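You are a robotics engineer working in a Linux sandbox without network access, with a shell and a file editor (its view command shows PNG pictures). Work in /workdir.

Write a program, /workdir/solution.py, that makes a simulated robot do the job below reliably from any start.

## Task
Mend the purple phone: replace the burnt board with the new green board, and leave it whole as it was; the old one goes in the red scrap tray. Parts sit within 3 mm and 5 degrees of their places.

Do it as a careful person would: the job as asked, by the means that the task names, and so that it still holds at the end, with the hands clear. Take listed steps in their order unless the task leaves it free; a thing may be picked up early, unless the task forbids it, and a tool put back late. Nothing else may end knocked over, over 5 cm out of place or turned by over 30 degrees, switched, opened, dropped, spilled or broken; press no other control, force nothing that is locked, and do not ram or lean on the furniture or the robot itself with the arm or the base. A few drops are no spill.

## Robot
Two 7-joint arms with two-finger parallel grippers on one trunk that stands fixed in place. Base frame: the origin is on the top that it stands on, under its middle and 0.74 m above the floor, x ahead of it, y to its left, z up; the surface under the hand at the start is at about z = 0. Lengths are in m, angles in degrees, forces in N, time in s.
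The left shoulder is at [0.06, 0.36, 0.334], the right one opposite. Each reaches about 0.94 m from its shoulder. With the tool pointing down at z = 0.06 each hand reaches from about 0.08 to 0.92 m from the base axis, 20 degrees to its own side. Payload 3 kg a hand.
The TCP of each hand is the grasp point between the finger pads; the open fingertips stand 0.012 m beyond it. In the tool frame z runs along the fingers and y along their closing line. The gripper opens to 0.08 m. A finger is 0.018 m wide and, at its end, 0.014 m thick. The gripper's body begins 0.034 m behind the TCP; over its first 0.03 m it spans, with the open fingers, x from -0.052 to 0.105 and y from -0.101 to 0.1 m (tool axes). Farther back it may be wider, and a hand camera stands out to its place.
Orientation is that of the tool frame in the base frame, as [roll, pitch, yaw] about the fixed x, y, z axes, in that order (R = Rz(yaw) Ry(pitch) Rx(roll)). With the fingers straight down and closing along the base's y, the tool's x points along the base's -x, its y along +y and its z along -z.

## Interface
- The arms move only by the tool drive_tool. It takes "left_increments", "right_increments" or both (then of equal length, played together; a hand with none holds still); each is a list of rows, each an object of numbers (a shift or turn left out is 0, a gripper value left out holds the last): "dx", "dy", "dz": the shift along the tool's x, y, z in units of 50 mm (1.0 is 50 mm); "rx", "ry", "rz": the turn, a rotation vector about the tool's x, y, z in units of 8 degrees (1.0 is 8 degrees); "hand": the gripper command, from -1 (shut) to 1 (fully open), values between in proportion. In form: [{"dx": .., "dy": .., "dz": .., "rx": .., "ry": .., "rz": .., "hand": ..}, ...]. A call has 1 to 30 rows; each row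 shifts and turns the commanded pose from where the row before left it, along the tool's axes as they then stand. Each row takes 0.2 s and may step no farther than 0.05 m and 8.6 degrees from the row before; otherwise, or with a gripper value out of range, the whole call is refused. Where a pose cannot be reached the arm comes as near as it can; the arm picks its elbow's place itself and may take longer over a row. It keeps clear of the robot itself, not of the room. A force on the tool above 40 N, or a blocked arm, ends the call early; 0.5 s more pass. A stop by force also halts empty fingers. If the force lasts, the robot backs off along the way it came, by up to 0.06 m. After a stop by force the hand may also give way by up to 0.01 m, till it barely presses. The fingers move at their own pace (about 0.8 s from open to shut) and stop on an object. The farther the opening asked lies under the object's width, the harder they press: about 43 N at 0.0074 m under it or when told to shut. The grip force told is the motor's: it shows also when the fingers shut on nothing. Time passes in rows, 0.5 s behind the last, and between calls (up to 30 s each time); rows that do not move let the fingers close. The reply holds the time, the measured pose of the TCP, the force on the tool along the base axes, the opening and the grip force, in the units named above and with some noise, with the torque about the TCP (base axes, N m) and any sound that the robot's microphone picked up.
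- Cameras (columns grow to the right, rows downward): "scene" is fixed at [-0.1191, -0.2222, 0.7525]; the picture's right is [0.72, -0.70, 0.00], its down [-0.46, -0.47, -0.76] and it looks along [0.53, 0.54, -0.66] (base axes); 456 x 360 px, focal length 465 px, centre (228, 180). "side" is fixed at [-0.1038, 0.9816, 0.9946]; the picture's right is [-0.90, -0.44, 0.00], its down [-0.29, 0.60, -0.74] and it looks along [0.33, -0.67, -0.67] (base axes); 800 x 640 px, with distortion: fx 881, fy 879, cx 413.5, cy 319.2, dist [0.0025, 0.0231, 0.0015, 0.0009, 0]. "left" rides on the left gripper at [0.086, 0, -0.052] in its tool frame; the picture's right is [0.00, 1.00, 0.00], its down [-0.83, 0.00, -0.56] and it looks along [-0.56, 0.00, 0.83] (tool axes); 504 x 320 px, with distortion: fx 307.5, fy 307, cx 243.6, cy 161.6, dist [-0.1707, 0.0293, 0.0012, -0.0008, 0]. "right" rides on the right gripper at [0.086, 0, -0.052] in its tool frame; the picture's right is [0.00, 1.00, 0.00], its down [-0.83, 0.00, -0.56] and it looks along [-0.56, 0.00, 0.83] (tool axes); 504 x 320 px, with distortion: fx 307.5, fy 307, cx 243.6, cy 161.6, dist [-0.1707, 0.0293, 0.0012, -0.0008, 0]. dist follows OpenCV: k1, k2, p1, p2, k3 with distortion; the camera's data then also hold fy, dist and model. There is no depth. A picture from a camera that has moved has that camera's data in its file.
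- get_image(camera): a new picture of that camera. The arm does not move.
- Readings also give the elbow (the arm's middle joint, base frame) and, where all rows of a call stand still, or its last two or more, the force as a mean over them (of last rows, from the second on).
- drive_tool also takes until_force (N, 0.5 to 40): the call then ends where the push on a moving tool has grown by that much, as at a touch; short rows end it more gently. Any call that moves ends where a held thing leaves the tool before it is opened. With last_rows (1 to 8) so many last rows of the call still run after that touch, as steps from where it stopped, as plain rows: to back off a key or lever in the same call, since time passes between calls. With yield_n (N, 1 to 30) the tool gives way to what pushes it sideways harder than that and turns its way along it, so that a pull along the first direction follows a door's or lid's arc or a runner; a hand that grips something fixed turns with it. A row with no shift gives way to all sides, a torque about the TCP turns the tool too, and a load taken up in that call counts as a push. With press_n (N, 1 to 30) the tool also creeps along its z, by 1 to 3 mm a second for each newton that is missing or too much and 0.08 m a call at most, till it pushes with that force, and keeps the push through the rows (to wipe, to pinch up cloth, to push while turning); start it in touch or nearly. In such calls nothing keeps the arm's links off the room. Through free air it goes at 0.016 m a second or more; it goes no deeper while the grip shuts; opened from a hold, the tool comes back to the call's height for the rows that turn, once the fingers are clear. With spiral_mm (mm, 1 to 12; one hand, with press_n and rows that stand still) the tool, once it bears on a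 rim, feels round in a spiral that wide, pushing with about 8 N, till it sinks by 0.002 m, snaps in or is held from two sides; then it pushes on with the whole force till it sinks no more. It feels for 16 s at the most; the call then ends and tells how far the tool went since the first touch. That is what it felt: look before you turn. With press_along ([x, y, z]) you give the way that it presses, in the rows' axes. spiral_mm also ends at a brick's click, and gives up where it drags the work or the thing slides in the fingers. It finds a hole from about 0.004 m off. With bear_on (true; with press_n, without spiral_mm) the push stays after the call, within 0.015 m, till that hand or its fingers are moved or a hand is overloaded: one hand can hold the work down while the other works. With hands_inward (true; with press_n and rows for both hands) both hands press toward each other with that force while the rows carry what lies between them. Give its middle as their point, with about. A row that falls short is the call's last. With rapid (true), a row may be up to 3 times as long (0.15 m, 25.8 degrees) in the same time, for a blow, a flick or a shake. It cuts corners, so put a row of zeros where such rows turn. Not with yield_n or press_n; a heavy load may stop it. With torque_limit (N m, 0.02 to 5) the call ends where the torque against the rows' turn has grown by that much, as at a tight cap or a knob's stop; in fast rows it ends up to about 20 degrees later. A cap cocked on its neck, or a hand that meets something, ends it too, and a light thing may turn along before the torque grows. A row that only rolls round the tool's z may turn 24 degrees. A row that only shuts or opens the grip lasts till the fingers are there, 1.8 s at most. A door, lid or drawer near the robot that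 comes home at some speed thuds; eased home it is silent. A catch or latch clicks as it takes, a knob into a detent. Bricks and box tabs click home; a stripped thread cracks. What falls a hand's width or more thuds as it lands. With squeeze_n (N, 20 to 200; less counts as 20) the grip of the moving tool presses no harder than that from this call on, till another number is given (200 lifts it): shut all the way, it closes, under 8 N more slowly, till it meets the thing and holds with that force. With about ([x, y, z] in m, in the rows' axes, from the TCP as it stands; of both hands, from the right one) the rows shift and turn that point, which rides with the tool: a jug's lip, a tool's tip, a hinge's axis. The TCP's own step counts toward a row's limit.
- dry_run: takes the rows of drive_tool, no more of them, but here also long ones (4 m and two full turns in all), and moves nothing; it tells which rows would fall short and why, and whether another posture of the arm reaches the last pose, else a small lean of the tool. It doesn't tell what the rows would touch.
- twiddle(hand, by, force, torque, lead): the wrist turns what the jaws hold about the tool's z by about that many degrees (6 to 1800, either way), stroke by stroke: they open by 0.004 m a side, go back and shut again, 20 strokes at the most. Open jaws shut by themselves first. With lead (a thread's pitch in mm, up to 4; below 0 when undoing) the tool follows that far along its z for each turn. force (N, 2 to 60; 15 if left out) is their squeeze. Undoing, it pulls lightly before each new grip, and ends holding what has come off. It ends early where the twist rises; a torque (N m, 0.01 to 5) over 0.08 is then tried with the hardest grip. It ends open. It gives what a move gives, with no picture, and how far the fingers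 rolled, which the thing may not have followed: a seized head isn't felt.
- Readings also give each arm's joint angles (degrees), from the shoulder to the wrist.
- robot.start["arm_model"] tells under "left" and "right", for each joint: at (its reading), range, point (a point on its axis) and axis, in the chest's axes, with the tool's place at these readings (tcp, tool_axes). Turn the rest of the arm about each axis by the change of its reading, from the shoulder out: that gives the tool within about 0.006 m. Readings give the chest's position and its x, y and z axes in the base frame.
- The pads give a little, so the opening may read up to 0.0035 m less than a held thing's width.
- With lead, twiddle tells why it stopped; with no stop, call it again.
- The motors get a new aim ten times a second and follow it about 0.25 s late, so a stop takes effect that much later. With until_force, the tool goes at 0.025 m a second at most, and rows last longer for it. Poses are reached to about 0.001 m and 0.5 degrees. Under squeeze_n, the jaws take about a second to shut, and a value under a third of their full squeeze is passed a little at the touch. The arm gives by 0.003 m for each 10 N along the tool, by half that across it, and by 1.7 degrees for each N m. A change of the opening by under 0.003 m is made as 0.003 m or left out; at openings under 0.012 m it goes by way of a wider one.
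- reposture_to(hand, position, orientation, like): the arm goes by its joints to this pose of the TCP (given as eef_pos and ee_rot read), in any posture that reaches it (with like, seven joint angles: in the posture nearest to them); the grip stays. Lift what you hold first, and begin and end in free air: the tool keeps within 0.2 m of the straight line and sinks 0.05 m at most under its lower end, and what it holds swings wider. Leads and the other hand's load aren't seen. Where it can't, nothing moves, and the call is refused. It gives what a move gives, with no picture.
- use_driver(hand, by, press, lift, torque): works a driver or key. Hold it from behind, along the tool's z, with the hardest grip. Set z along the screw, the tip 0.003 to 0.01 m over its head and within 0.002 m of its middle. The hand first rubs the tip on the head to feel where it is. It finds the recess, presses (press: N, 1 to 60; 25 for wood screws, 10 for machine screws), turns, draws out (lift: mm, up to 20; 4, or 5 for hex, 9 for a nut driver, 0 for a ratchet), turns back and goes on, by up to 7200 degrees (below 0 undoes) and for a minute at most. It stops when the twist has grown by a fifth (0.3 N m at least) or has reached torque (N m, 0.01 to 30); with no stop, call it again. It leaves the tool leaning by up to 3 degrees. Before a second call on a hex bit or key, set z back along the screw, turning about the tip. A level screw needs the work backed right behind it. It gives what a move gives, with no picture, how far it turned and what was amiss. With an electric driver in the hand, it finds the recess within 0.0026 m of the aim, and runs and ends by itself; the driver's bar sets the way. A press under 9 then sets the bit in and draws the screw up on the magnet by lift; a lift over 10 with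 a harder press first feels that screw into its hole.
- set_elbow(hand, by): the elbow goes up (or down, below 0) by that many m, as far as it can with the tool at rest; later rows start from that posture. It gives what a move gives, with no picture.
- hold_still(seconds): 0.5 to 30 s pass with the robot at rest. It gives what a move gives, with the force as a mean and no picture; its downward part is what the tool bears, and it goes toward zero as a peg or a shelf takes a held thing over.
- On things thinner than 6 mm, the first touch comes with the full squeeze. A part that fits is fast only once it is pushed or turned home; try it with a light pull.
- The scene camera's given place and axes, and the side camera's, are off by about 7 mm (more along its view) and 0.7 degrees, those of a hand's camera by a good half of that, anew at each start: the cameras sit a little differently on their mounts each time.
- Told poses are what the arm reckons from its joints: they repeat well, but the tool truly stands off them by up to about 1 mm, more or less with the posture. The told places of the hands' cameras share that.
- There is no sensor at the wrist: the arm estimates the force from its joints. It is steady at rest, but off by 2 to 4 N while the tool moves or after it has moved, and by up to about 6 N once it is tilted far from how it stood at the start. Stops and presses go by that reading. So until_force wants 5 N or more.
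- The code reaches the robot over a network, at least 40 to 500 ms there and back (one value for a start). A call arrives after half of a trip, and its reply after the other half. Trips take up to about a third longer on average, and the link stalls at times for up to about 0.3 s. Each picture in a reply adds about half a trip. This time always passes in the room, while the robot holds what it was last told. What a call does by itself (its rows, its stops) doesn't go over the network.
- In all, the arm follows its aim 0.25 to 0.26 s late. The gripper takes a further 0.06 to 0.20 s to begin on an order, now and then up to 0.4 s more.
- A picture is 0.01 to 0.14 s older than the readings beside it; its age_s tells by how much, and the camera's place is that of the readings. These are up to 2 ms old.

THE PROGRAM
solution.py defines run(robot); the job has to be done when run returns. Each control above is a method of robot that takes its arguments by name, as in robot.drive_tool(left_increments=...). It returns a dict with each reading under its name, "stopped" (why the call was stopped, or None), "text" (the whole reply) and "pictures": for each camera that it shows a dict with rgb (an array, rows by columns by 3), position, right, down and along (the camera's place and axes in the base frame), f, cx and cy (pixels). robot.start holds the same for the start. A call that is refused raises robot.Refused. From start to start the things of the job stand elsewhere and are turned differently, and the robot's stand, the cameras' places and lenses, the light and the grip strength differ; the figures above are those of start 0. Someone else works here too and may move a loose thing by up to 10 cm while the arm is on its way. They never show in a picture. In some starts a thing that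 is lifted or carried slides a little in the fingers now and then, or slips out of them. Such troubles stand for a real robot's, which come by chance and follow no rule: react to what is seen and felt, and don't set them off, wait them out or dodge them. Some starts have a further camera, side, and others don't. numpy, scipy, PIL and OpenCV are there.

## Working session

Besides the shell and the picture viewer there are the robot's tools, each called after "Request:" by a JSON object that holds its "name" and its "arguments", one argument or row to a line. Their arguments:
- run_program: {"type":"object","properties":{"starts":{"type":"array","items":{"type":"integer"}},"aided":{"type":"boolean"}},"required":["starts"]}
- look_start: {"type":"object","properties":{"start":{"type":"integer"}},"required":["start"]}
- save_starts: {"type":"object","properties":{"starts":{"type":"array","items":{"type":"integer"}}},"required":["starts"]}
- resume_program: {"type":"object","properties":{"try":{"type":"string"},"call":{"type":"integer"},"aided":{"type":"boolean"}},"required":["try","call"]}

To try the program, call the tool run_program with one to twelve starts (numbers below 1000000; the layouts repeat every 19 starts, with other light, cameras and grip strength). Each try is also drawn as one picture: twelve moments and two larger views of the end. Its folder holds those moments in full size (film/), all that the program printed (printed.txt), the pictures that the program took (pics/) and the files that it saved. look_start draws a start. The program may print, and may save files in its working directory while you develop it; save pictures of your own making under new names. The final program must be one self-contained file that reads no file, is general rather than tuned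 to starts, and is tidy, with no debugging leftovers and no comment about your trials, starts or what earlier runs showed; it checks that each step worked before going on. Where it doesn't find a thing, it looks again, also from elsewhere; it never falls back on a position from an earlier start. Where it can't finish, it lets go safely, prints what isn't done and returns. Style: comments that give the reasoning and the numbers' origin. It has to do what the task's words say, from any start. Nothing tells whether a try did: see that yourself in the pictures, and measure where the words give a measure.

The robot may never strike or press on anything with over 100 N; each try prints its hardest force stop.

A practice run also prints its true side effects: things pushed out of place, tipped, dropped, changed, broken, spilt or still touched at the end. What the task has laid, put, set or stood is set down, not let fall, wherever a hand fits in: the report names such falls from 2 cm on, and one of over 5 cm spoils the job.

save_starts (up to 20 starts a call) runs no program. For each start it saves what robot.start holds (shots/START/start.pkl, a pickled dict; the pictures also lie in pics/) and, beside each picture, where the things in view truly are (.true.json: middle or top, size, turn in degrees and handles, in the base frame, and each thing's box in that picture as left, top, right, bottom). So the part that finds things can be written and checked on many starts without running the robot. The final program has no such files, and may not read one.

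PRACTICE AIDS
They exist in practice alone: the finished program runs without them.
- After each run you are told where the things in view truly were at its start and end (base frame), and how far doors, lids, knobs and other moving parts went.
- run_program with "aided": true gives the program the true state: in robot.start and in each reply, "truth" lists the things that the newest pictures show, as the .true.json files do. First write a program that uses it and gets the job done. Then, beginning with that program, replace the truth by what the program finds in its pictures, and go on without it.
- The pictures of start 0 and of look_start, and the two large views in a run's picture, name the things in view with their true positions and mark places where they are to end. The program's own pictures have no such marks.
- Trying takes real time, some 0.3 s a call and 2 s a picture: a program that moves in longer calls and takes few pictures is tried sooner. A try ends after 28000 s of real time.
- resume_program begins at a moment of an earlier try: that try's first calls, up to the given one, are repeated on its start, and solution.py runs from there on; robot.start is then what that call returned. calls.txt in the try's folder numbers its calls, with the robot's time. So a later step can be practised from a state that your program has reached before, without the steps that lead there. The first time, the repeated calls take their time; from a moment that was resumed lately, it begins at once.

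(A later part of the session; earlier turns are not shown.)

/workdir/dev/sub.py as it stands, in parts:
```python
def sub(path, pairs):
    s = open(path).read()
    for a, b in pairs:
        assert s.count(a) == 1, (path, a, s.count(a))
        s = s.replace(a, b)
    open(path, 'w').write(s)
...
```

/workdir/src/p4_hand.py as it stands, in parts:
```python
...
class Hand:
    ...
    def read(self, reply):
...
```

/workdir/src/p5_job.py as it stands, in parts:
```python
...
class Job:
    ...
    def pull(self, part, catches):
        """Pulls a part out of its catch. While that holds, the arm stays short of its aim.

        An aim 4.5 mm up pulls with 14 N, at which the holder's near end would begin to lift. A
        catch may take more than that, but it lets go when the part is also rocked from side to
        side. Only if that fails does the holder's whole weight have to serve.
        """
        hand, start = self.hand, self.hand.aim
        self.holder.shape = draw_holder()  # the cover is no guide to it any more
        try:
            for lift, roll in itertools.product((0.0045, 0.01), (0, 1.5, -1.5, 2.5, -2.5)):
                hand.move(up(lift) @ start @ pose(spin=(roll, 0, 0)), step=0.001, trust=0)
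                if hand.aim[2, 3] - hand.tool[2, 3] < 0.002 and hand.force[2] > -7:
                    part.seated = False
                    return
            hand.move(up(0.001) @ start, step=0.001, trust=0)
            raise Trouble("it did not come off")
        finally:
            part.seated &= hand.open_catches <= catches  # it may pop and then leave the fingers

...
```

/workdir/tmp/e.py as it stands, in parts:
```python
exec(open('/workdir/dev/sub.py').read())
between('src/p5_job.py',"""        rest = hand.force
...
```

```bash
cd /workdir; cat src/p5_job.py | sed -n 513,770p; cat src/p4_hand.py
```

```text
        spots = self.plan[free]
        for spot in spots[np.argsort(norm(spots[:, :2] - wish, axis=1) + 10 * cramp(spots))]:
            if all(self.clearance(hands + spot + (0, y, 0), part) > 0 for y in (-3 * MM, 3 * MM)):
                return level(*spot)
        raise Stuck(f"there is no room on the mat for the {part.name}")

    def lay_aside(self, part):
        turn = level(0, 0, 0, 45 * wrist_at_limit(inv(self.hold)))
        if part.shape is part.face.narrow_side and self.held_well():
            turn = pose((0, 0, 0.005), (0, 40, 0))  # it topples from a lean of 30 degrees on
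        wish = part.spot + (0, self.holder.frame[1, 3])
        spot = self.free_spot(part, wish, turn @ inv(self.hold)) @ turn
        self.carry(spot)
        self.set_down(spot, 0.012)
        return True

    def scrap(self, part):
        """Lays the part in the tray, with the fingers closing along the tray's length."""
        tray = self.tray
        for _ in range(4):
            expected = tray.frame
            place = self.place_in_tray()
            self.sight(self.carry(place), tray)
            if close_to(expected, tray.frame, 0.008, 10):
                self.set_down(self.place_in_tray(), 0.006)
                break
        if self.held or not self.in_tray(part):
            raise Trouble("it is not in the tray")
        return True

    def place_in_tray(self):
        """The tray's floor is 4 mm up, and a board's middle lies 7 mm ahead of its origin."""
        places = [self.tray.frame @ level(0, 0, 0.004, turn) @ level(-0.007, 0)
                  for turn in (0, 180)]
        for place in sorted(places, key=lambda place: abs(yaw_of(place @ inv(self.hold)))):
            goal = place @ inv(self.hold)
            if self.hand.reaches(up(CARRY - 0.004) @ goal, goal):
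                return place
        raise Trouble("the tray is out of reach")

    def in_tray(self, part):
        """Whether a board that was just seen lies on the tray's floor."""
        if self.over_tray(part):
            self.sight(self.look(), self.tray)  # it may have been moved meanwhile
        flat = part.frame[2, 3] < self.mat() + 0.008 and tilt_of(part.frame) < 12
        return flat and self.over_tray(part)

    def over_tray(self, part):
        x0, x1, y0, y1 = self.tray.shape.bounds()
        x, y, _ = apply(inv(self.tray.frame) @ part.frame, part.middle())
        return x0 < x < x1 and y0 < y < y1

    # ----- turning over a part that has fallen on its face

    def turn_over(self, part):
        """Passes the held part to the left hand, which lays it on the mat the other way up."""
        right, left = self.hand, self.helper
        wish = part.frame[:2, 3]
        try:
            grasp = self.hand_over(part)
            left.held_gap = left.gap
            part.shape, part.frame = part.face, self.free_spot(part, wish, grasp)
            goal = part.frame @ grasp
            right.settle(*PARKED)
            left.move(at_height(goal, MEETING[2]))
            left.move(up(CARRY) @ goal, step=0.02)
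            left.lower(goal, 0.002)
            left.held_gap = 0.0
        finally:
            left.let_go()
            left.move(left.aim @ up(-0.1))
            left.settle(*PARKED)
            right.settle(*READY)

    def hand_over(self, part):
        """Returns the left hand's grasp, in the frame that the part has once it lies face up.

        The hands point at each other. The left fingers close crosswise to the right ones or, on a
        part too long for that, beside them. They end 3 mm beyond it, to hold even a thin edge.
        """
        right, left = self.hand, self.helper
        x0, x1, y0, y1 = part.face.bounds()
        width, grasp = x1 - x0, down((x0 + x1) / 2, 0, TIP - 0.003, -90)
        if width > WIDEST:
            width, grasp = y1 - y0, down(0.025, 0, TIP - 0.003)
        left.settle(*PARKED)
        left.grip(width + 0.015)
        right.travel(down(*MEETING))
        right.move(pose(MEETING, (90, 0, 0)) @ inv(self.hold))
        self.measure_hold(self.look())
        goal = part.frame @ pose((0, 0, part.face.blocks[0][4]), (180, 0, 0)) @ grasp
        for place in (down(MEETING[0], 0.3, 0.34, -45), goal @ up(-0.1), goal @ up(-0.02)):
            left.move(place)
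        if not left.move(goal, step=0.003, until_force=8):
            left.grip(width - 0.02, squeeze_n=GRIP)
        if abs(left.gap - width) > 0.004:
            raise Trouble(f"the left fingers closed to {left.gap / MM:.0f} mm")
        self.held = None
        right.grip(right.gap + 0.012)
        right.move(right.aim @ up(-0.1))
        return grasp

    # ----- putting a part in

    def insert(self, part):
        """Lines the held part up with its seat, lowers it in and presses it home."""
        hand = self.hand
        if not any(other.seated for other in self.parts):
            hand.open_catches = self.empty_seats(part) + 1  # whatever was heard so far
        # A seat leaves about 0.5 mm of play, so a part that meets a rim is tried a little aside.
        for x, y in ((0, 0), (-0.7, 0), (0.7, 0), (0, -0.7), (0, 0.7)):
            if not self.line_up(part):
                break
            goal = self.seat(part) @ level(x * MM, y * MM) @ inv(self.hold)
            hand.move(up(0.008) @ goal, step=0.004, trust=0.8)
            hand.lower(goal, 0.002)
            if hand.tool[2, 3] - goal[2, 3] < 0.0035:  # the rims are 4.7 mm high and more
                hand.press(24, self.empty_seats(part))  # any harder, it would slide in the fingers
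            if abs(hand.tool[2, 3] - goal[2, 3]) < 0.0035:  # any lower, the seat is not under it
                self.release(0.012)
                self.press_home(part)
                return True
        print(f"{part.name}: it has to be gripped anew")
        self.lay_aside(part)
        return False

    def line_up(self, part):
        """Brings the held part to 9 mm over its seat. Returns False if it is not held well enough.

        Part and holder are measured in the same picture, so the camera's errors cancel.
        """
        hand = self.hand
        if self.held_well():
            self.sight(self.carry(self.seat(part)), self.holder)
        if not self.held_well():
            return False
        hand.travel(up(0.013) @ self.seat(part) @ inv(self.hold), step=0.02)
        for _ in range(3):
            hand.move(up(0.009) @ self.seat(part) @ inv(self.hold), step=0.004, trust=0.8)
            view = self.look()
            self.measure_hold(view)
            if not self.see(view, self.holder):
                raise Trouble("the phone is not where it was")
            lined_up = close_to(part.frame, up(0.009) @ self.seat(part), 0.002, 1.5)
            if lined_up or not self.held_well():
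                break
        return self.held_well()

    def held_well(self):
        """With another grasp, the fingers might meet the phone before the part is in."""
        return self.hold_seen and close_to(inv(self.hold), self.held.grasp, 0.004, 4)

    def empty_seats(self, part):
        """The catches that are to stay open once this part is in."""
        return sum(not other.seated for other in self.covering + [self.new] if other is not part)

    def press_home(self, part):
        """Checks a part that was put in, and presses it with shut fingers till it has snapped."""
        hand = self.hand
        for presses in range(4):
            view = self.look()
            self.sight(view, self.holder)
            part.frame = self.seat(part)
            if not self.see(view, part) or not close_to(part.frame, self.seat(part), 0.003, 3):
                raise Trouble("it does not lie in its seat")
            if hand.open_catches <= self.empty_seats(part):
                part.seated = True
                return
            if presses < 3:
                hand.grip(0.0)
                top = self.seat(part) @ down(0, 0, part.shape.blocks[0][4] + TIP)
                hand.travel(up(0.009) @ top)
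                hand.lower(top, 0.006)
                hand.press(30, self.empty_seats(part))
                hand.rise(hand.tool[2, 3] + 0.016)
                hand.aim = hand.tool
                hand.grip(0.07)
                hand.travel(self.above(top))
        raise Trouble("it was not heard to snap in")

    # ----- the whole job

    def shift(self, part, put):
        """Takes a part and puts it somewhere. After a trouble it goes on from where the part is.

        put returns False if it has laid the part down to be gripped anew.
        """
        lost = False
        for _ in range(8):
            try:
                self.hand.untangle()
                if self.held is None:
                    if lost and not part.seated:
                        self.hunt(part)
                        if part is self.old and self.in_tray(part):
                            return  # it has fallen where it belongs
                    self.take(part)
                lost = False
                on_face = part.shape is part.face.underside
                if part.shape is part.face or (on_face and part is self.old):
                    if put(part):
                        return
                elif on_face and self.held_well():
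                    self.turn_over(part)
                else:
                    self.lay_aside(part)
            except (Trouble, self.robot.Refused) as trouble:
                print(f"{part.name}: {trouble}; trying again")
                lost = True
                self.back_off()
        raise Stuck(f"the {part.name} could not be handled")

    def back_off(self):
        """Rises after a trouble. A part stays in the fingers unless its catch may hold it too."""
        hand, part = self.hand, self.held
        if part:
            part.frame = hand.tool @ self.hold
            if not hand.held_gap and not part.seated:  # it has fallen
                part.frame = level(*part.frame[:2, 3], self.mat(), yaw_of(part.frame))
        if not part or not hand.held_gap or self.in_seat(part):
            self.held = None
            hand.grip(hand.gap + 0.006)
        self.rise(HOVER)

    def steps(self):
        """Off in the reverse of the leaflet's order, and on again in its order."""
        steps = [("find the phone, the tray and the new board", self.get_ready)]
        steps += [(f"take off the {part.name}", partial(self.shift, part, self.lay_aside))
                  for part in self.covering]
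        steps += [("scrap the burnt board", partial(self.shift, self.old, self.scrap))]
        steps += [(f"put in the {part.name}", partial(self.shift, part, self.insert))
                  for part in [self.new] + self.covering[::-1]]
        return steps


def run(robot):
    job = Job(robot)
    steps = job.steps()
    try:
        while steps:
            steps[0][1]()
            steps.pop(0)
    except (Stuck, Trouble, robot.Refused) as reason:
        print(f"Stopped: {reason}. Not done: {'; '.join(name for name, _ in steps)}.")
    else:
        print("The phone is whole with its new board, and the burnt one is in the scrap tray.")
    try:
        job.hand.let_go()
        job.hand.rise(0.2)
    except (Trouble, robot.Refused) as reason:
        print(f"The hand could not be taken away: {reason}.")

# ------------------------------------------------------------------------------------------ hand

# The figures here are the right arm's; the left arm is its mirror image.
# The wrist reaches from yaw -90 to beyond 270. Wide turns are made at this place, where the
# hand's corners, 0.15 m out, clear both arms' bases.
LEAST_YAW = -90
TURNING_PLACE = (0.32, 0.0)
SHOULDERS = ((0.06, -0.36), (0.06, 0.36))
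WRIST = np.array([0, 0, -0.207])  # in the tool frame, from the arm model
TIP = 0.0124  # the TCP's height over a surface that the fingertips touch
# Places above the leaflet, which is 0.27 m tall, with joint angles that have the elbow up and a
# little outward. From the first the arm reaches the whole mat; at the second it is out of the way.
READY = ((0.36, 0.10, 0.33), (50, 0, 10, 120, 0, 55, 65))
PARKED = ((0.33, -0.66, 0.36), (-48, -20, 0, 130, 0, 70, -48))


def wrist_at_limit(tool):
    """Near LEAST_YAW the last joint is at its stop, and the elbow has to swing over to help."""
    return abs(yaw_of(tool) - LEAST_YAW) < 40


def cramp(points):
    """By how much the wrist at these points is too near the right shoulder.

    Within 0.35 m of it the elbow is folded to its limit. The arm then keeps shifting its posture,
    and the hand wobbles so much that a slow touch becomes a blow.
    """
    return np.maximum(0.35 - norm(points[..., :2] - SHOULDERS[0], axis=-1), 0)


def toward_left_base(tool, distance):
    way = SHOULDERS[1] - tool[:2, 3]
    return level(*way * distance / norm(way)) @ tool


def grid(xs, ys, z):
    return np.stack(np.broadcast_arrays(np.array(xs)[:, None], ys, z), -1)


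def hand_points(width, room):
    """Points of the tool frame that the hand's underside passes as it shuts by room to width."""
    inner, outer = width / 2 + MM, (width + room) / 2
    across = np.linspace(-10, 10, 7) * MM
    half = [grid(across, np.linspace(inner, outer + 0.015, 8), TIP),
            grid(across, np.linspace(outer, outer + 0.03, 6), -0.004),  # thicker above the pads
            grid(np.linspace(-0.052, 0.105, 9), np.linspace(0, 0.101, 6), -0.034)]  # the body
    half = np.vstack([points.reshape(-1, 3) for points in half])
    return np.vstack([half, half * (1, -1, 1)])


def row_between(start, goal):
    """A row for drive_tool, whose units are 0.05 m and 8 degrees."""
    change = inv(start) @ goal
    numbers = np.r_[change[:3, 3] / 0.05, spin_of(change) / 8].tolist()
    return dict(zip(("dx", "dy", "dz", "rx", "ry", "rz"), numbers))


def rows_between(start, goal, step):
    """Equal rows along a straight line, 30 at most.

    Each goes step m at most, and turns by 0.7 degrees for each mm of step, 7 degrees at most.
    """
    shift, spin = (goal - start)[:3, 3], spin_of(inv(start) @ goal)
    count = int(np.clip(np.ceil(max(norm(shift) / step, norm(spin) / min(700 * step, 7))), 1, 30))
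    way = [pose(shift * share) @ start @ pose(spin=spin * share)
           for share in np.linspace(0, 1, count + 1)]
    return [row_between(a, b) for a, b in zip(way, way[1:])]


class Hand:
    """One arm, with its latest readings. aim is the pose from which its next rows start."""

    def __init__(self, robot, side):
        self.robot, self.side = robot, side
        self.mirror = np.array([1, 1 if side == "right" else -1, 1])
        self.yaw = 0.0  # counted on beyond 180 degrees
        self.held_gap = 0.0  # the opening on what it holds, or 0
        self.stuck = False  # whether it has fallen short with empty fingers
        self.open_catches = 0  # the catches heard to pop, less those heard to snap
        self.read(robot.start)
        self.aim = self.tool

    def read(self, reply):
        turn = Rotation.from_euler("xyz", reply[self.side + "_ee_rot"], degrees=True)
        self.tool = pose(reply[self.side + "_eef_pos"], turn.as_rotvec(degrees=True))
        if abs(self.tool[2, 1]) < 0.7:  # an upright y axis tells no yaw
            self.yaw += wrap(yaw_of(self.tool) - self.yaw)
        self.force = np.array(reply[self.side + "_force"])
        self.gap = reply[self.side + "_finger_gap"]
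        self.joints = reply[self.side + "_joint angles"]

    def call(self, control, **arguments):
        """Every call goes through here, since a sound may be told in any reply."""
        reply = getattr(self.robot, control)(**arguments)
        heard = " ".join(re.findall("heard:.*", reply["text"]))
        self.open_catches += heard.count("pop") - heard.count("snap")
        if self.side + "_eef_pos" in reply:
            self.read(reply)
        return reply

    def drive(self, rows, **options):
        """Plays rows. Returns whether a touch that until_force asked for ended them."""
        stopped = self.call("drive_tool", **{self.side + "_increments": rows}, **options)["stopped"]
        if stopped:
            self.aim = self.tool
        if self.gap < self.held_gap - 0.005:
            self.aim, self.held_gap = self.tool, 0.0
            raise Trouble("it left the fingers")
        if stopped and not ("until_force" in options and "force" in stopped):
            raise Trouble(stopped)
        return bool(stopped)

    def move(self, goal, step=0.03, trust=0.5, **options):
        """Goes straight to goal. Returns whether a touch ended the move.

        The share trust of the miss is made up for in the next move. Under load it must be 0, as
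        the miss is then the arm's give.
        """
        for _ in range(2):  # the arm may need a second go while it shifts its elbow
            if self.drive(rows_between(self.aim, goal, step), **options):
                return True
            if not trust or close_to(self.tool, goal, 0.003, 3):
                miss = inv(goal) @ self.tool
                self.aim = goal @ pose(trust * miss[:3, 3], trust * spin_of(miss))
                return False
            self.aim = self.tool
        self.stuck = not self.held_gap
        raise Trouble("the arm fell short")

    def way_to(self, goal):
        """The poses on the way to goal: up, round by the side the wrist allows, across, down."""
        height = max(self.aim[2, 3], goal[2, 3])
        least = LEAST_YAW * self.mirror[1]
        turn = (yaw_of(goal) - least) % (360 * self.mirror[1]) + least - self.yaw
        way = [self.aim, at_height(self.aim, height)]
        if abs(turn) > 100:
            way += [down(*TURNING_PLACE, height, self.yaw + turn * third / 3) for third in range(4)]
        way.append(at_height(goal, height))
        return [b for a, b in zip(way, way[1:]) if not close_to(a, b, 0.003, 1)
                and not close_to(b, goal, 0.003, 1)] + [goal]

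    def travel(self, goal, step=0.03):
        for place in self.way_to(goal):
            self.move(place, step)

    def settle(self, place, joints):
        """Rises as well as its posture allows, and goes by its joints to READY or PARKED."""
        for goal in self.way_to(down(0.38, self.tool[1, 3], 0.34)):
            self.move(goal, trust=0)
            self.aim = self.tool
        self.call("reposture_to", hand=self.side, position=(place * self.mirror).tolist(),
                  orientation=[180, 0, 180], like=list(joints))
        self.aim, self.stuck = self.tool, False

    def untangle(self):
        """Starts afresh if it is stuck, its elbow has swung over or its wrist has flipped."""
        if self.stuck or self.joints[2] < -20 or abs(self.joints[4]) > 90:
            self.settle(*READY)

    def reaches(self, *goals):
        """Whether it could travel to the first of these poses and go on through the others."""
        way = [self.aim] + self.way_to(goals[0]) + list(goals[1:])
        rows = [row_between(a, b) for a, b in zip(way, way[1:])]
        return "fall short" not in self.call("dry_run", **{self.side + "_increments": rows})["text"]

    def grip(self, gap, **options):
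        self.held_gap = 0.0
        self.drive([{"hand": float(np.clip(gap / 0.04 - 1, -1, 1))}], **options)

    def lower(self, goal, beyond):
        """Goes down to goal and that far beyond it, or till it touches.

        The last 8 mm take 4 mm a second, since the arm's mass makes a blow of any faster touch.
        The force is told up to 4 N off, so a touch is twice that.
        """
        if self.aim[2, 3] > goal[2, 3] + 0.01:
            self.move(up(0.008) @ goal, until_force=8)
        self.move(up(-beyond) @ goal, step=0.0008, trust=0, until_force=8)

    def rise(self, height):
        """Straight up to that height, if it is lower."""
        if self.tool[2, 3] < height - 0.001:
            self.move(at_height(self.aim, height), step=0.01, trust=0)

    def let_go(self):
        """Opens a little. What it still holds is first lowered till it touches."""
        if self.held_gap:
            self.move(at_height(self.aim, TIP), step=0.001, trust=0, until_force=8)
        self.grip(self.gap + 0.008)
        self.aim = self.tool

    def press(self, limit, catches):
        """From a touch, pushes down till only so many catches are open, with limit N more at most.

        The arm gives 0.3 mm a newton along the tool, so a step of 1.2 mm adds 4 N. Across it
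        gives half that; following that give lets the part slide into its seat. Afterwards the
        push is eased to a few N but not lifted, or the fingers would pull the part out again.
        """
        rest, floor = self.force, self.tool[2, 3] - 0.006
        for _ in range(20):
            load = self.force - rest
            if self.open_catches <= catches or load[2] > limit or self.tool[2, 3] < floor:
                break
            self.move(level(*load[:2] * 0.15 * MM, -1.2 * MM) @ self.aim, trust=0)
        for _ in range(3):
            load = self.force - rest
            if load[2] > 7:
                ease = level(*load[:2] * 0.12 * MM, (load[2] - 3) * 0.3 * MM)
                self.move(ease @ self.aim, step=0.002, trust=0)

    def stroke(self, way):
        """From a touch, goes that way (x, y) with a push of 5 N; any harder, a part jams.

        The height is set anew after each short piece, as a leaning part sinks. A piece ends where
        the force grows, so the fingers never ram what they meet.
        """
        rest = self.force
        for _ in range(8):
            push = (self.force - rest)[2]
            piece = level(*way / 8, (push - 5) * 0.3 * MM)
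            self.move(piece @ self.aim, step=0.001, trust=0, until_force=12)
```

```bash
cd /workdir; python - <<'E'
exec(open('dev/sub.py').read())
sub('src/p5_job.py',[
("""        An aim 4.5 mm up pulls with 14 N, at which the holder's near end would begin to lift. A
        catch may take more than that, but it lets go when the part is also rocked from side to
        side. Only if that fails does the holder's whole weight have to serve.
""","""        An aim 5.5 mm up pulls with about 14 N, at which the holder's near end begins to lift. A
        catch may take more than that, but it lets go when the part is also rocked from side to
        side. Only if that fails does the holder's whole weight have to serve.
"""),
("itertools.product((0.0045, 0.01), (0, 1.5, -1.5, 2.5, -2.5))","itertools.product((0.0055, 0.01), (0, 1.5, -1.5))")])
E
dev/build.sh; cat dev/dbg.py | head -120; cat dev/flip.py
```

```text
1636 tmp/clean.py


# ======================= dev logging (not part of the final program)
import pickle, time, traceback
np.set_printoptions(precision=1, suppress=True, linewidth=200)
import builtins
_out = open('log.txt', 'w')
def print(*a):
    builtins.print(*a, file=_out, flush=True)
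    if not isinstance(a[0], str) or not a[0].strip()[:1].isdigit(): builtins.print('%.0f s:' % LOG['t'], ' '.join(map(str, a)).replace('; trying again', '')[:90].replace('The phone is whole with its new board, and the burnt one is in the scrap tray.', 'OK'))
LOG = dict(n=0, t=0.0, views=[], q=[], truth=[], job=None)
def six(f): return np.r_[f[:3, 3]/MM, spin_of(f)]
def xyz(f): return '[%.1f %.1f %.1f yaw %.1f tilt %.1f]' % (*(f[:3, 3]/MM), yaw_of(f), tilt_of(f))
def say(*a): print('%6.1f' % LOG['t'], *a)
_call = Hand.call
def call(self, control, **kw):
    r = _call(self, control, **kw)
    LOG['t'] = r.get('time', LOG['t'])
    if self.side == 'right' and control != 'dry_run' and 'right_joint angles' in r:
        who = [f.name for f in traceback.extract_stack()[:-1] if f.name in dir(Job) + ['lower', 'press'] and f.name not in ('shift', 'wrapped', 'call')]
        LOG['q'].append((LOG['t'], control, who, self.tool, r['right_joint angles'], len(kw.get('right_increments', ())), r['stopped']))
    if 'truth' in r and control == 'get_image': LOG['truth'] = r['truth']
    for l in r['text'].split('\n'):
        if l.startswith('heard'): say('   ', l, '-> open', self.open_catches)
    if r['stopped'] and 'limit' in r['stopped']: print('LIMIT', [f.name for f in traceback.extract_stack() if f.name in dir(Job)][-2:])
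    if r['stopped']: say('    stop:', r['stopped'][:90], xyz(self.tool), 'F', self.force, 'gap', self.gap)
    if control == 'dry_run' and 'short' in r['text']: say('    dry:', r['text'][:200])
    return r
Hand.call = call
_look = Job.look
def look(self):
    v = _look(self); LOG['n'] += 1; v.n = LOG['n']; LOG['job'] = self
    who = [f.name for f in traceback.extract_stack()[:-1] if f.name in dir(Job) and f.name not in ('look_from', 'shift', 'wrapped', 'look')]
    LOG['views'].append(dict(n=v.n, who=who, tool=v.tool, gap=v.gap, mount=self.mount, truth=LOG['truth'], held=self.held and self.held.name, hold=self.hold,
                             lens={k: x for k, x in v.lens.items() if k != 'rgb'}, fits=[]))
    return v
Job.look = look
TRUE = {'back cover': 'purple', 'aerial': 'aerial', 'battery': 'silver battery', 'speaker': 'speaker', 'burnt board': 'burnt', 'new board': 'new green', 'scrap tray': 'red scrap', 'phone': 'clamped'}
_accept = Job.accept
def accept(self, view, thing, fits, least):
    before = thing.frame
    s = _accept(self, view, thing, fits, least)
    rec = LOG['views'][view.n-1]
    best = max(fits, key=score_of) if fits else (None, 0)
    rec['fits'].append((thing.name, before, thing.frame if s else best[0], s, best[1]))
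    tr = [(t['centre'], t['yaw']+90, t['tilt']) for t in rec['truth'] if TRUE[thing.name] in t['name']]
    kind = 'search' if len(fits) > 2 else 'see'
    say('  #%d %s %s %s %.2f' % (view.n, '/'.join(rec['who']), kind, thing.name + ('(U)' if thing.shape is not getattr(thing, 'face', thing.shape) else ''), s or -best[1]), xyz(thing.frame if s else best[0]) if fits else '',
        'd', six(inv(before) @ thing.frame) if s and before is not None else '', *(['T', tr[0]] if tr else []))
    return s
Job.accept = accept
_press = Hand.press
def press(self, limit, catches):
    log = []; z0 = self.tool[2, 3]; f0 = self.force; mv = self.move
    def move(*a, **k):
        r = mv(*a, **k); log.append('%.1f:%s' % ((self.tool[2, 3]-z0)/MM, np.round(self.force-f0).astype(int).tolist())); return r
    self.move = move
    try: _press(self, limit, catches)
    finally:
        del self.move; say('    press', limit, 'from z %.1f' % (z0/MM), ' '.join(log))
Hand.press = press
def announce(name):
    f = getattr(Job, name)
    def wrapped(self, *a):
        if name != 'release': say(name.upper(), *[getattr(x, 'name', '') for x in a])
        else: say('    release at', xyz(self.hand.tool), 'part-seat', six(inv(self.seat(self.held)) @ self.hand.tool @ self.hold), 'hold', six(self.hold @ self.held.grasp))
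        r = f(self, *a)
        if name == 'take': say('    gap %.1f' % (self.hand.gap/MM), 'hold', six(inv(self.hold) @ inv(a[0].grasp)), 'F', self.hand.force)
        if name == 'map_mat': say('    leaflet %.3f' % self.leaflet)
        if name == 'calibrate': say('    mount', six(inv(self.told_mount) @ self.mount), xyz(self.holder.frame))
        return r
    setattr(Job, name, wrapped)
for name in ('take', 'insert', 'scrap', 'lay_aside', 'hunt', 'release', 'calibrate', 'drag', 'map_mat', 'turn_over'): announce(name)
_pull = Job.pull
def pull(self, part, catches):
    h = self.hand; log = []; z0 = h.aim[2, 3]; mv = h.move
    def move(*a, **k):
        r = mv(*a, **k); log.append('%.1f/%.0f%s' % ((h.tool[2, 3]-z0)/MM, h.force[2], '*' * (h.open_catches > catches))); return r
    h.move = move
    try: _pull(self, part, catches)
    finally:
        del h.move; say('    pull', part.name, ' '.join(log))
Job.pull = pull
_choose = Job.choose_grasp
def choose(self, part):
    g, room = _choose(self, part); T = part.frame @ g
    if not (close_to(g, part.grasp, 1e-4, 0.1) or close_to(g, part.pull, 1e-4, 0.1)):
        say('    grasp', g[:3, 3]/MM, 'turn %.0f rel tilt %.0f' % (yaw_of(g), tilt_of(g)), 'tool', xyz(T), 'room', room, 'bite %.1f' % part.bite(g))
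    return g, room
Job.choose_grasp = choose
_run = run
def run(robot):
    try: _run(robot)
    finally: pickle.dump(LOG['views'], open('views.pkl', 'wb')); pickle.dump(LOG['q'], open('q.pkl', 'wb'))


# dev: lays parts aside upside down (by the hand-over, in reverse), and then reports a trouble
FLIP = dict(done=set()); WHICH = ('battery', 'speaker', 'new board', 'burnt board')
_turn, _hand_over = Job.turn_over, Job.hand_over
def flipper(name):
    f = getattr(Job, name)
    def wrapped(self, part):
        if part.name in FLIP['done'] or part.name not in WHICH or (name == 'insert' and part is not self.new): return f(self, part)
        FLIP['done'].add(part.name); say('FLIP', part.name)
        global TIP
        rng = np.random.default_rng(int(self.survey[0].rgb.sum()) % 9973 + len(FLIP['done']))
        part.frame = level(*(part.spot + (0, self.holder.frame[1, 3])))
        spot = self.free_spot
        yaw = rng.uniform(-70, 70) if part is not self.cover else rng.uniform(-15, 15)
        self.free_spot = lambda *a: spot(*a) @ level(0, 0, 0, yaw)
        ho = self.hand_over
        def deep(p):
            global TIP
            keep = TIP; TIP -= 0
            try: return ho(p)
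            finally: TIP = keep
        self.hand_over = deep
        try: _turn(self, part)
        finally: del self.free_spot, self.hand_over
        raise Trouble('flipped, yaw %.0f' % yaw)
    setattr(Job, name, wrapped)
for name in ('lay_aside', 'scrap', 'insert'): flipper(name)
```

Request:
{"name": "run_program", "arguments": {
  "starts": [456,465,466,453,467,468,469,470,473,474,475,476],
  "aided": true
}}

```text
start 456: the program ran to its end; ended at 382 s after 303 calls; force stops 0; side effects: none; picture: runs/081_start456/film.png
truly, at the start (base frame, m): new green board middle [0.239, 0.234, 0.016], turned -79.0 degrees; purple back cover middle [0.325, 0.1, 0.035], turned -90.0 degrees; scrap top [0.38, 0.255, 0.004], turned -90.0 degrees; leaflet middle [0.582, 0.171, 0.133], turned -93.0 degrees; clamped phone middle [0.329, 0.1, 0.019], turned -90.0 degrees; red scrap tray middle [0.38, 0.255, 0.01], turned -90.0 degrees; green battery cell middle [0.362, -0.305, 0.013], turned -90.0 degrees; green battery cell middle [0.324, -0.305, 0.013], turned -90.0 degrees; port board rest middle [0.237, 0.234, 0.007], turned -79.0 degrees; white cell rest middle [0.305, -0.305, 0.003], turned -90.0 degrees; green battery cell middle [0.286, -0.305, 0.013], turned -90.0 degrees
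truly, at the end (base frame, m): new green board middle [0.281, 0.099, 0.034], turned -90.0 degrees; purple back cover middle [0.325, 0.099, 0.035], turned -90.0 degrees; burnt board middle [0.381, 0.255, 0.007], turned -90.0 degrees; scrap top [0.38, 0.255, 0.004], turned -90.0 degrees; clamped phone middle [0.329, 0.099, 0.019], turned -90.0 degrees; port board rest middle [0.237, 0.234, 0.007], turned -79.0 degrees; red scrap tray middle [0.38, 0.255, 0.01], turned -90.0 degrees; leaflet middle [0.582, 0.171, 0.133], turned -93.0 degrees; green battery cell middle [0.324, -0.305, 0.013], turned -90.0 degrees; green battery cell middle [0.286, -0.305, 0.013], turned -90.0 degrees; green battery cell middle [0.362, -0.305, 0.013], turned -90.0 degrees; white cell rest middle [0.305, -0.305, 0.003], turned -90.0 degrees; green battery cell middle [0.248, -0.305, 0.013], turned -90.0 degrees
377 s: OK

start 465: the program ran to its end; ended at 359 s after 281 calls; force stops 0; side effects: none; picture: runs/081_start465/film.png
truly, at the start (base frame, m): new green board middle [0.258, 0.213, 0.016], turned -67.0 degrees; purple back cover middle [0.325, 0.05, 0.035], turned -90.0 degrees; scrap top [0.38, 0.205, 0.004], turned -90.0 degrees; leaflet middle [0.58, 0.109, 0.133], turned -88.0 degrees; red scrap tray middle [0.38, 0.205, 0.01], turned -90.0 degrees; clamped phone middle [0.329, 0.05, 0.019], turned -90.0 degrees; port board rest middle [0.255, 0.212, 0.007], turned -67.0 degrees
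truly, at the end (base frame, m): new green board middle [0.28, 0.047, 0.034], turned -89.0 degrees; purple back cover middle [0.324, 0.048, 0.035], turned -89.0 degrees; burnt board middle [0.381, 0.205, 0.007], turned -90.0 degrees; scrap top [0.38, 0.206, 0.004], turned -90.0 degrees; clamped phone middle [0.328, 0.048, 0.019], turned -89.0 degrees; red scrap tray middle [0.38, 0.206, 0.01], turned -90.0 degrees; port board rest middle [0.255, 0.212, 0.007], turned -67.0 degrees; leaflet middle [0.58, 0.109, 0.133], turned -88.0 degrees; green battery cell middle [0.286, -0.355, 0.013], turned -90.0 degrees
354 s: OK

start 466: the program ran to its end; ended at 453 s after 303 calls; force stops 0; side effects: none; picture: runs/081_start466/film.png
truly, at the start (base frame, m): new green board middle [0.223, 0.186, 0.016], turned -122.0 degrees; purple back cover middle [0.325, 0.05, 0.035], turned -90.0 degrees; scrap top [0.38, 0.205, 0.004], turned -90.0 degrees; leaflet middle [0.578, -0.041, 0.133], turned -80.0 degrees; red scrap tray middle [0.38, 0.205, 0.01], turned -90.0 degrees; port board rest middle [0.221, 0.187, 0.007], turned -122.0 degrees
truly, at the end (base frame, m): new green board middle [0.28, 0.048, 0.034], turned -90.0 degrees; purple back cover middle [0.324, 0.049, 0.035], turned -89.0 degrees; burnt board middle [0.38, 0.206, 0.007], turned -90.0 degrees; scrap top [0.38, 0.206, 0.004], turned -90.0 degrees; clamped phone middle [0.328, 0.049, 0.019], turned -89.0 degrees; red scrap tray middle [0.38, 0.206, 0.01], turned -90.0 degrees; port board rest middle [0.221, 0.187, 0.007], turned -122.0 degrees; leaflet middle [0.578, -0.041, 0.133], turned -80.0 degrees; green battery cell middle [0.324, -0.355, 0.013], turned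 -90.0 degrees; green battery cell middle [0.286, -0.355, 0.013], turned -90.0 degrees; green battery cell middle [0.362, -0.355, 0.013], turned -90.0 degrees; white cell rest middle [0.305, -0.355, 0.003], turned -90.0 degrees; green battery cell middle [0.248, -0.355, 0.013], turned -90.0 degrees
448 s: OK

start 453: the program ran to its end; ended at 365 s after 319 calls; force stops 0; side effects: none; picture: runs/081_start453/film.png
truly, at the start (base frame, m): new green board middle [0.166, 0.218, 0.016], turned -89.0 degrees; purple back cover middle [0.275, 0.1, 0.035], turned -90.0 degrees; scrap top [0.33, 0.255, 0.004], turned -90.0 degrees; leaflet middle [0.569, 0.176, 0.133], turned -91.0 degrees; red scrap tray middle [0.33, 0.255, 0.01], turned -90.0 degrees; clamped phone middle [0.279, 0.1, 0.019], turned -90.0 degrees; port board rest middle [0.164, 0.218, 0.007], turned -89.0 degrees
truly, at the end (base frame, m): new green board middle [0.23, 0.098, 0.034], turned -90.0 degrees; purple back cover middle [0.274, 0.099, 0.035], turned -90.0 degrees; burnt board middle [0.332, 0.255, 0.007], turned -90.0 degrees; scrap top [0.33, 0.256, 0.004], turned -90.0 degrees; clamped phone middle [0.278, 0.099, 0.019], turned -90.0 degrees; port board rest middle [0.164, 0.218, 0.007], turned -89.0 degrees; red scrap tray middle [0.33, 0.256, 0.01], turned -90.0 degrees; leaflet middle [0.569, 0.176, 0.133], turned -91.0 degrees; green battery cell middle [0.274, -0.305, 0.013], turned -90.0 degrees; green battery cell middle [0.236, -0.305, 0.013], turned -90.0 degrees; green battery cell middle [0.312, -0.305, 0.013], turned -90.0 degrees; white cell rest middle [0.255, -0.305, 0.003], turned -90.0 degrees; green battery cell middle [0.198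, -0.305, 0.013], turned -90.0 degrees
185 s: new board: it has to be gripped anew
361 s: OK

start 467: the program ran to its end; ended at 350 s after 323 calls; force stops 0; side effects: none; picture: runs/081_start467/film.png
truly, at the start (base frame, m): new green board middle [0.245, 0.229, 0.016], turned -94.0 degrees; purple back cover middle [0.325, 0.05, 0.035], turned -90.0 degrees; scrap top [0.371, 0.175, 0.004], turned -170.0 degrees; leaflet middle [0.57, -0.023, 0.133], turned -97.0 degrees; clamped phone middle [0.329, 0.05, 0.019], turned -90.0 degrees; green battery cell middle [0.362, -0.355, 0.013], turned -90.0 degrees
truly, at the end (base frame, m): new green board middle [0.281, 0.049, 0.034], turned -90.0 degrees; purple back cover middle [0.325, 0.049, 0.035], turned -90.0 degrees; burnt board middle [0.371, 0.174, 0.007], turned -170.0 degrees; scrap top [0.371, 0.175, 0.004], turned -170.0 degrees; clamped phone middle [0.329, 0.049, 0.019], turned -90.0 degrees; red scrap tray middle [0.371, 0.175, 0.01], turned -170.0 degrees; leaflet middle [0.57, -0.023, 0.133], turned -97.0 degrees; port board rest middle [0.242, 0.229, 0.007], turned -94.0 degrees; green battery cell middle [0.324, -0.355, 0.013], turned -90.0 degrees; green battery cell middle [0.362, -0.355, 0.013], turned -90.0 degrees; green battery cell middle [0.286, -0.355, 0.013], turned -90.0 degrees; white cell rest middle [0.305, -0.355, 0.003], turned -90.0 degrees; green battery cell middle [0.248, -0.355, 0.013], turned -90.0 degrees
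346 s: OK

start 468: the program ran to its end; ended at 440 s after 313 calls; force stops 0; side effects: none; picture: runs/081_start468/film.png
truly, at the start (base frame, m): new green board middle [0.247, 0.19, 0.016], turned -88.0 degrees; purple back cover middle [0.325, 0.05, 0.035], turned -90.0 degrees; scrap top [0.38, 0.205, 0.004], turned -90.0 degrees; leaflet middle [0.594, 0.144, 0.133], turned -83.0 degrees; clamped phone middle [0.329, 0.05, 0.019], turned -90.0 degrees; red scrap tray middle [0.38, 0.205, 0.01], turned -90.0 degrees
truly, at the end (base frame, m): new green board middle [0.28, 0.049, 0.034], turned -89.0 degrees; purple back cover middle [0.324, 0.049, 0.035], turned -90.0 degrees; burnt board middle [0.38, 0.205, 0.007], turned -90.0 degrees; scrap top [0.38, 0.205, 0.004], turned -90.0 degrees; clamped phone middle [0.328, 0.049, 0.019], turned -90.0 degrees; port board rest middle [0.245, 0.19, 0.007], turned -88.0 degrees; red scrap tray middle [0.38, 0.205, 0.01], turned -90.0 degrees; leaflet middle [0.594, 0.144, 0.133], turned -83.0 degrees; green battery cell middle [0.324, -0.355, 0.013], turned -90.0 degrees; green battery cell middle [0.286, -0.355, 0.013], turned -90.0 degrees; green battery cell middle [0.362, -0.355, 0.013], turned -90.0 degrees; white cell rest middle [0.305, -0.355, 0.003], turned -90.0 degrees
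435 s: OK

start 469: the program ran to its end; ended at 394 s after 293 calls; force stops 0; side effects: none; picture: runs/081_start469/film.png
truly, at the start (base frame, m): new green board middle [0.209, 0.169, 0.016], turned -110.0 degrees; purple back cover middle [0.325, 0.05, 0.035], turned -90.0 degrees; scrap top [0.38, 0.205, 0.004], turned -90.0 degrees; leaflet middle [0.579, -0.024, 0.133], turned -92.0 degrees; red scrap tray middle [0.38, 0.205, 0.01], turned -90.0 degrees; port board rest middle [0.206, 0.169, 0.007], turned -110.0 degrees
truly, at the end (base frame, m): new green board middle [0.281, 0.049, 0.034], turned -89.0 degrees; purple back cover middle [0.325, 0.05, 0.035], turned -90.0 degrees; burnt board middle [0.381, 0.205, 0.007], turned -90.0 degrees; scrap top [0.38, 0.205, 0.004], turned -90.0 degrees; clamped phone middle [0.329, 0.05, 0.019], turned -90.0 degrees; red scrap tray middle [0.38, 0.205, 0.01], turned -90.0 degrees; port board rest middle [0.206, 0.169, 0.007], turned -110.0 degrees; leaflet middle [0.579, -0.024, 0.133], turned -92.0 degrees
389 s: OK

start 470: the program ran to its end; ended at 386 s after 282 calls; force stops 0; side effects: none; picture: runs/081_start470/film.png
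truly, at the start (base frame, m): new green board middle [0.276, 0.197, 0.016], turned -83.0 degrees; purple back cover middle [0.325, 0.05, 0.035], turned -90.0 degrees; scrap top [0.38, 0.205, 0.004], turned -90.0 degrees; leaflet middle [0.606, 0.017, 0.133], turned -85.0 degrees; clamped phone middle [0.329, 0.05, 0.019], turned -90.0 degrees; red scrap tray middle [0.38, 0.205, 0.01], turned -90.0 degrees; port board rest middle [0.274, 0.197, 0.007], turned -83.0 degrees; green battery cell middle [0.362, -0.355, 0.013], turned -90.0 degrees
truly, at the end (base frame, m): new green board middle [0.28, 0.05, 0.034], turned -90.0 degrees; purple back cover middle [0.324, 0.05, 0.035], turned -90.0 degrees; burnt board middle [0.381, 0.204, 0.007], turned -90.0 degrees; scrap top [0.38, 0.206, 0.004], turned -90.0 degrees; clamped phone middle [0.328, 0.05, 0.019], turned -90.0 degrees; port board rest middle [0.274, 0.197, 0.007], turned -83.0 degrees; red scrap tray middle [0.38, 0.206, 0.01], turned -90.0 degrees; leaflet middle [0.606, 0.017, 0.133], turned -85.0 degrees; green battery cell middle [0.324, -0.355, 0.013], turned -90.0 degrees; green battery cell middle [0.286, -0.355, 0.013], turned -90.0 degrees; green battery cell middle [0.362, -0.355, 0.013], turned -90.0 degrees; white cell rest middle [0.305, -0.355, 0.003], turned -90.0 degrees; green battery cell middle [0.248, -0.355, 0.013], turned -90.0 degrees
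380 s: OK

start 473: the program ran to its end; ended at 332 s after 280 calls; force stops 0; side effects: none; picture: runs/081_start473/film.png
truly, at the start (base frame, m): new green board middle [0.292, 0.204, 0.016], turned -79.0 degrees; purple back cover middle [0.325, 0.05, 0.035], turned -90.0 degrees; scrap top [0.38, 0.205, 0.004], turned -90.0 degrees; leaflet middle [0.552, 0.034, 0.133], turned -93.0 degrees; red scrap tray middle [0.38, 0.205, 0.01], turned -90.0 degrees; clamped phone middle [0.329, 0.05, 0.019], turned -90.0 degrees; port board rest middle [0.289, 0.203, 0.007], turned -79.0 degrees
truly, at the end (base frame, m): new green board middle [0.281, 0.049, 0.034], turned -89.0 degrees; purple back cover middle [0.325, 0.049, 0.035], turned -90.0 degrees; burnt board middle [0.382, 0.205, 0.007], turned -90.0 degrees; scrap top [0.38, 0.205, 0.004], turned -90.0 degrees; clamped phone middle [0.329, 0.049, 0.019], turned -90.0 degrees; leaflet middle [0.552, 0.034, 0.133], turned -93.0 degrees; port board rest middle [0.289, 0.203, 0.007], turned -79.0 degrees; red scrap tray middle [0.38, 0.205, 0.01], turned -90.0 degrees; green battery cell middle [0.324, -0.355, 0.013], turned -90.0 degrees; green battery cell middle [0.362, -0.355, 0.013], turned -90.0 degrees; white cell rest middle [0.305, -0.355, 0.003], turned -90.0 degrees
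327 s: OK

start 474: the program ran to its end; ended at 328 s after 306 calls; force stops 0; side effects: none; picture: runs/081_start474/film.png
truly, at the start (base frame, m): new green board middle [0.283, 0.231, 0.016], turned -112.0 degrees; purple back cover middle [0.325, 0.05, 0.035], turned -90.0 degrees; scrap top [0.38, 0.205, 0.004], turned -90.0 degrees; leaflet middle [0.586, 0.052, 0.133], turned -93.0 degrees; red scrap tray middle [0.38, 0.205, 0.01], turned -90.0 degrees; port board rest middle [0.28, 0.232, 0.007], turned -112.0 degrees
truly, at the end (base frame, m): new green board middle [0.281, 0.05, 0.034], turned -90.0 degrees; purple back cover middle [0.325, 0.05, 0.035], turned -90.0 degrees; burnt board middle [0.38, 0.204, 0.007], turned -90.0 degrees; scrap top [0.38, 0.205, 0.004], turned -90.0 degrees; clamped phone middle [0.329, 0.05, 0.019], turned -90.0 degrees; red scrap tray middle [0.38, 0.205, 0.01], turned -90.0 degrees; port board rest middle [0.28, 0.232, 0.007], turned -112.0 degrees; leaflet middle [0.586, 0.052, 0.133], turned -93.0 degrees; green battery cell middle [0.324, -0.355, 0.013], turned -90.0 degrees; green battery cell middle [0.362, -0.355, 0.013], turned -90.0 degrees; green battery cell middle [0.286, -0.355, 0.013], turned -90.0 degrees
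323 s: OK

start 475: the program ran to its end; ended at 377 s after 313 calls; force stops 0; side effects: none; picture: runs/081_start475/film.png
truly, at the start (base frame, m): new green board middle [0.239, 0.234, 0.016], turned -79.0 degrees; purple back cover middle [0.325, 0.1, 0.035], turned -90.0 degrees; scrap top [0.38, 0.255, 0.004], turned -90.0 degrees; leaflet middle [0.582, 0.171, 0.133], turned -93.0 degrees; clamped phone middle [0.329, 0.1, 0.019], turned -90.0 degrees; red scrap tray middle [0.38, 0.255, 0.01], turned -90.0 degrees; port board rest middle [0.237, 0.234, 0.007], turned -79.0 degrees
truly, at the end (base frame, m): new green board middle [0.281, 0.099, 0.034], turned -90.0 degrees; purple back cover middle [0.325, 0.099, 0.035], turned -90.0 degrees; burnt board middle [0.381, 0.256, 0.007], turned -90.0 degrees; scrap top [0.38, 0.255, 0.004], turned -90.0 degrees; clamped phone middle [0.329, 0.099, 0.019], turned -90.0 degrees; port board rest middle [0.237, 0.234, 0.007], turned -79.0 degrees; red scrap tray middle [0.38, 0.255, 0.01], turned -90.0 degrees; leaflet middle [0.582, 0.171, 0.133], turned -93.0 degrees
372 s: OK

start 476: the program ran to its end; ended at 425 s after 320 calls; force stops 0; side effects: none; picture: runs/081_start476/film.png
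truly, at the start (base frame, m): new green board middle [0.255, 0.213, 0.016], turned -77.0 degrees; purple back cover middle [0.325, 0.05, 0.035], turned -90.0 degrees; scrap top [0.38, 0.205, 0.004], turned -90.0 degrees; leaflet middle [0.562, -0.013, 0.133], turned -86.0 degrees; red scrap tray middle [0.38, 0.205, 0.01], turned -90.0 degrees
truly, at the end (base frame, m): new green board middle [0.281, 0.049, 0.034], turned -90.0 degrees; purple back cover middle [0.325, 0.05, 0.035], turned -90.0 degrees; burnt board middle [0.38, 0.206, 0.007], turned -90.0 degrees; scrap top [0.38, 0.205, 0.004], turned -90.0 degrees; clamped phone middle [0.329, 0.05, 0.019], turned -90.0 degrees; red scrap tray middle [0.38, 0.205, 0.01], turned -90.0 degrees; leaflet middle [0.562, -0.013, 0.133], turned -86.0 degrees; port board rest middle [0.253, 0.212, 0.007], turned -77.0 degrees; green battery cell middle [0.324, -0.355, 0.013], turned -90.0 degrees; green battery cell middle [0.362, -0.355, 0.013], turned -90.0 degrees; green battery cell middle [0.286, -0.355, 0.013], turned -90.0 degrees; white cell rest middle [0.305, -0.355, 0.003], turned -90.0 degrees; green battery cell middle [0.248, -0.355, 0.013], turned -90.0 degrees
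261 s: battery: it has to be gripped anew
287 s: battery: it left the fingers
420 s: OK
```

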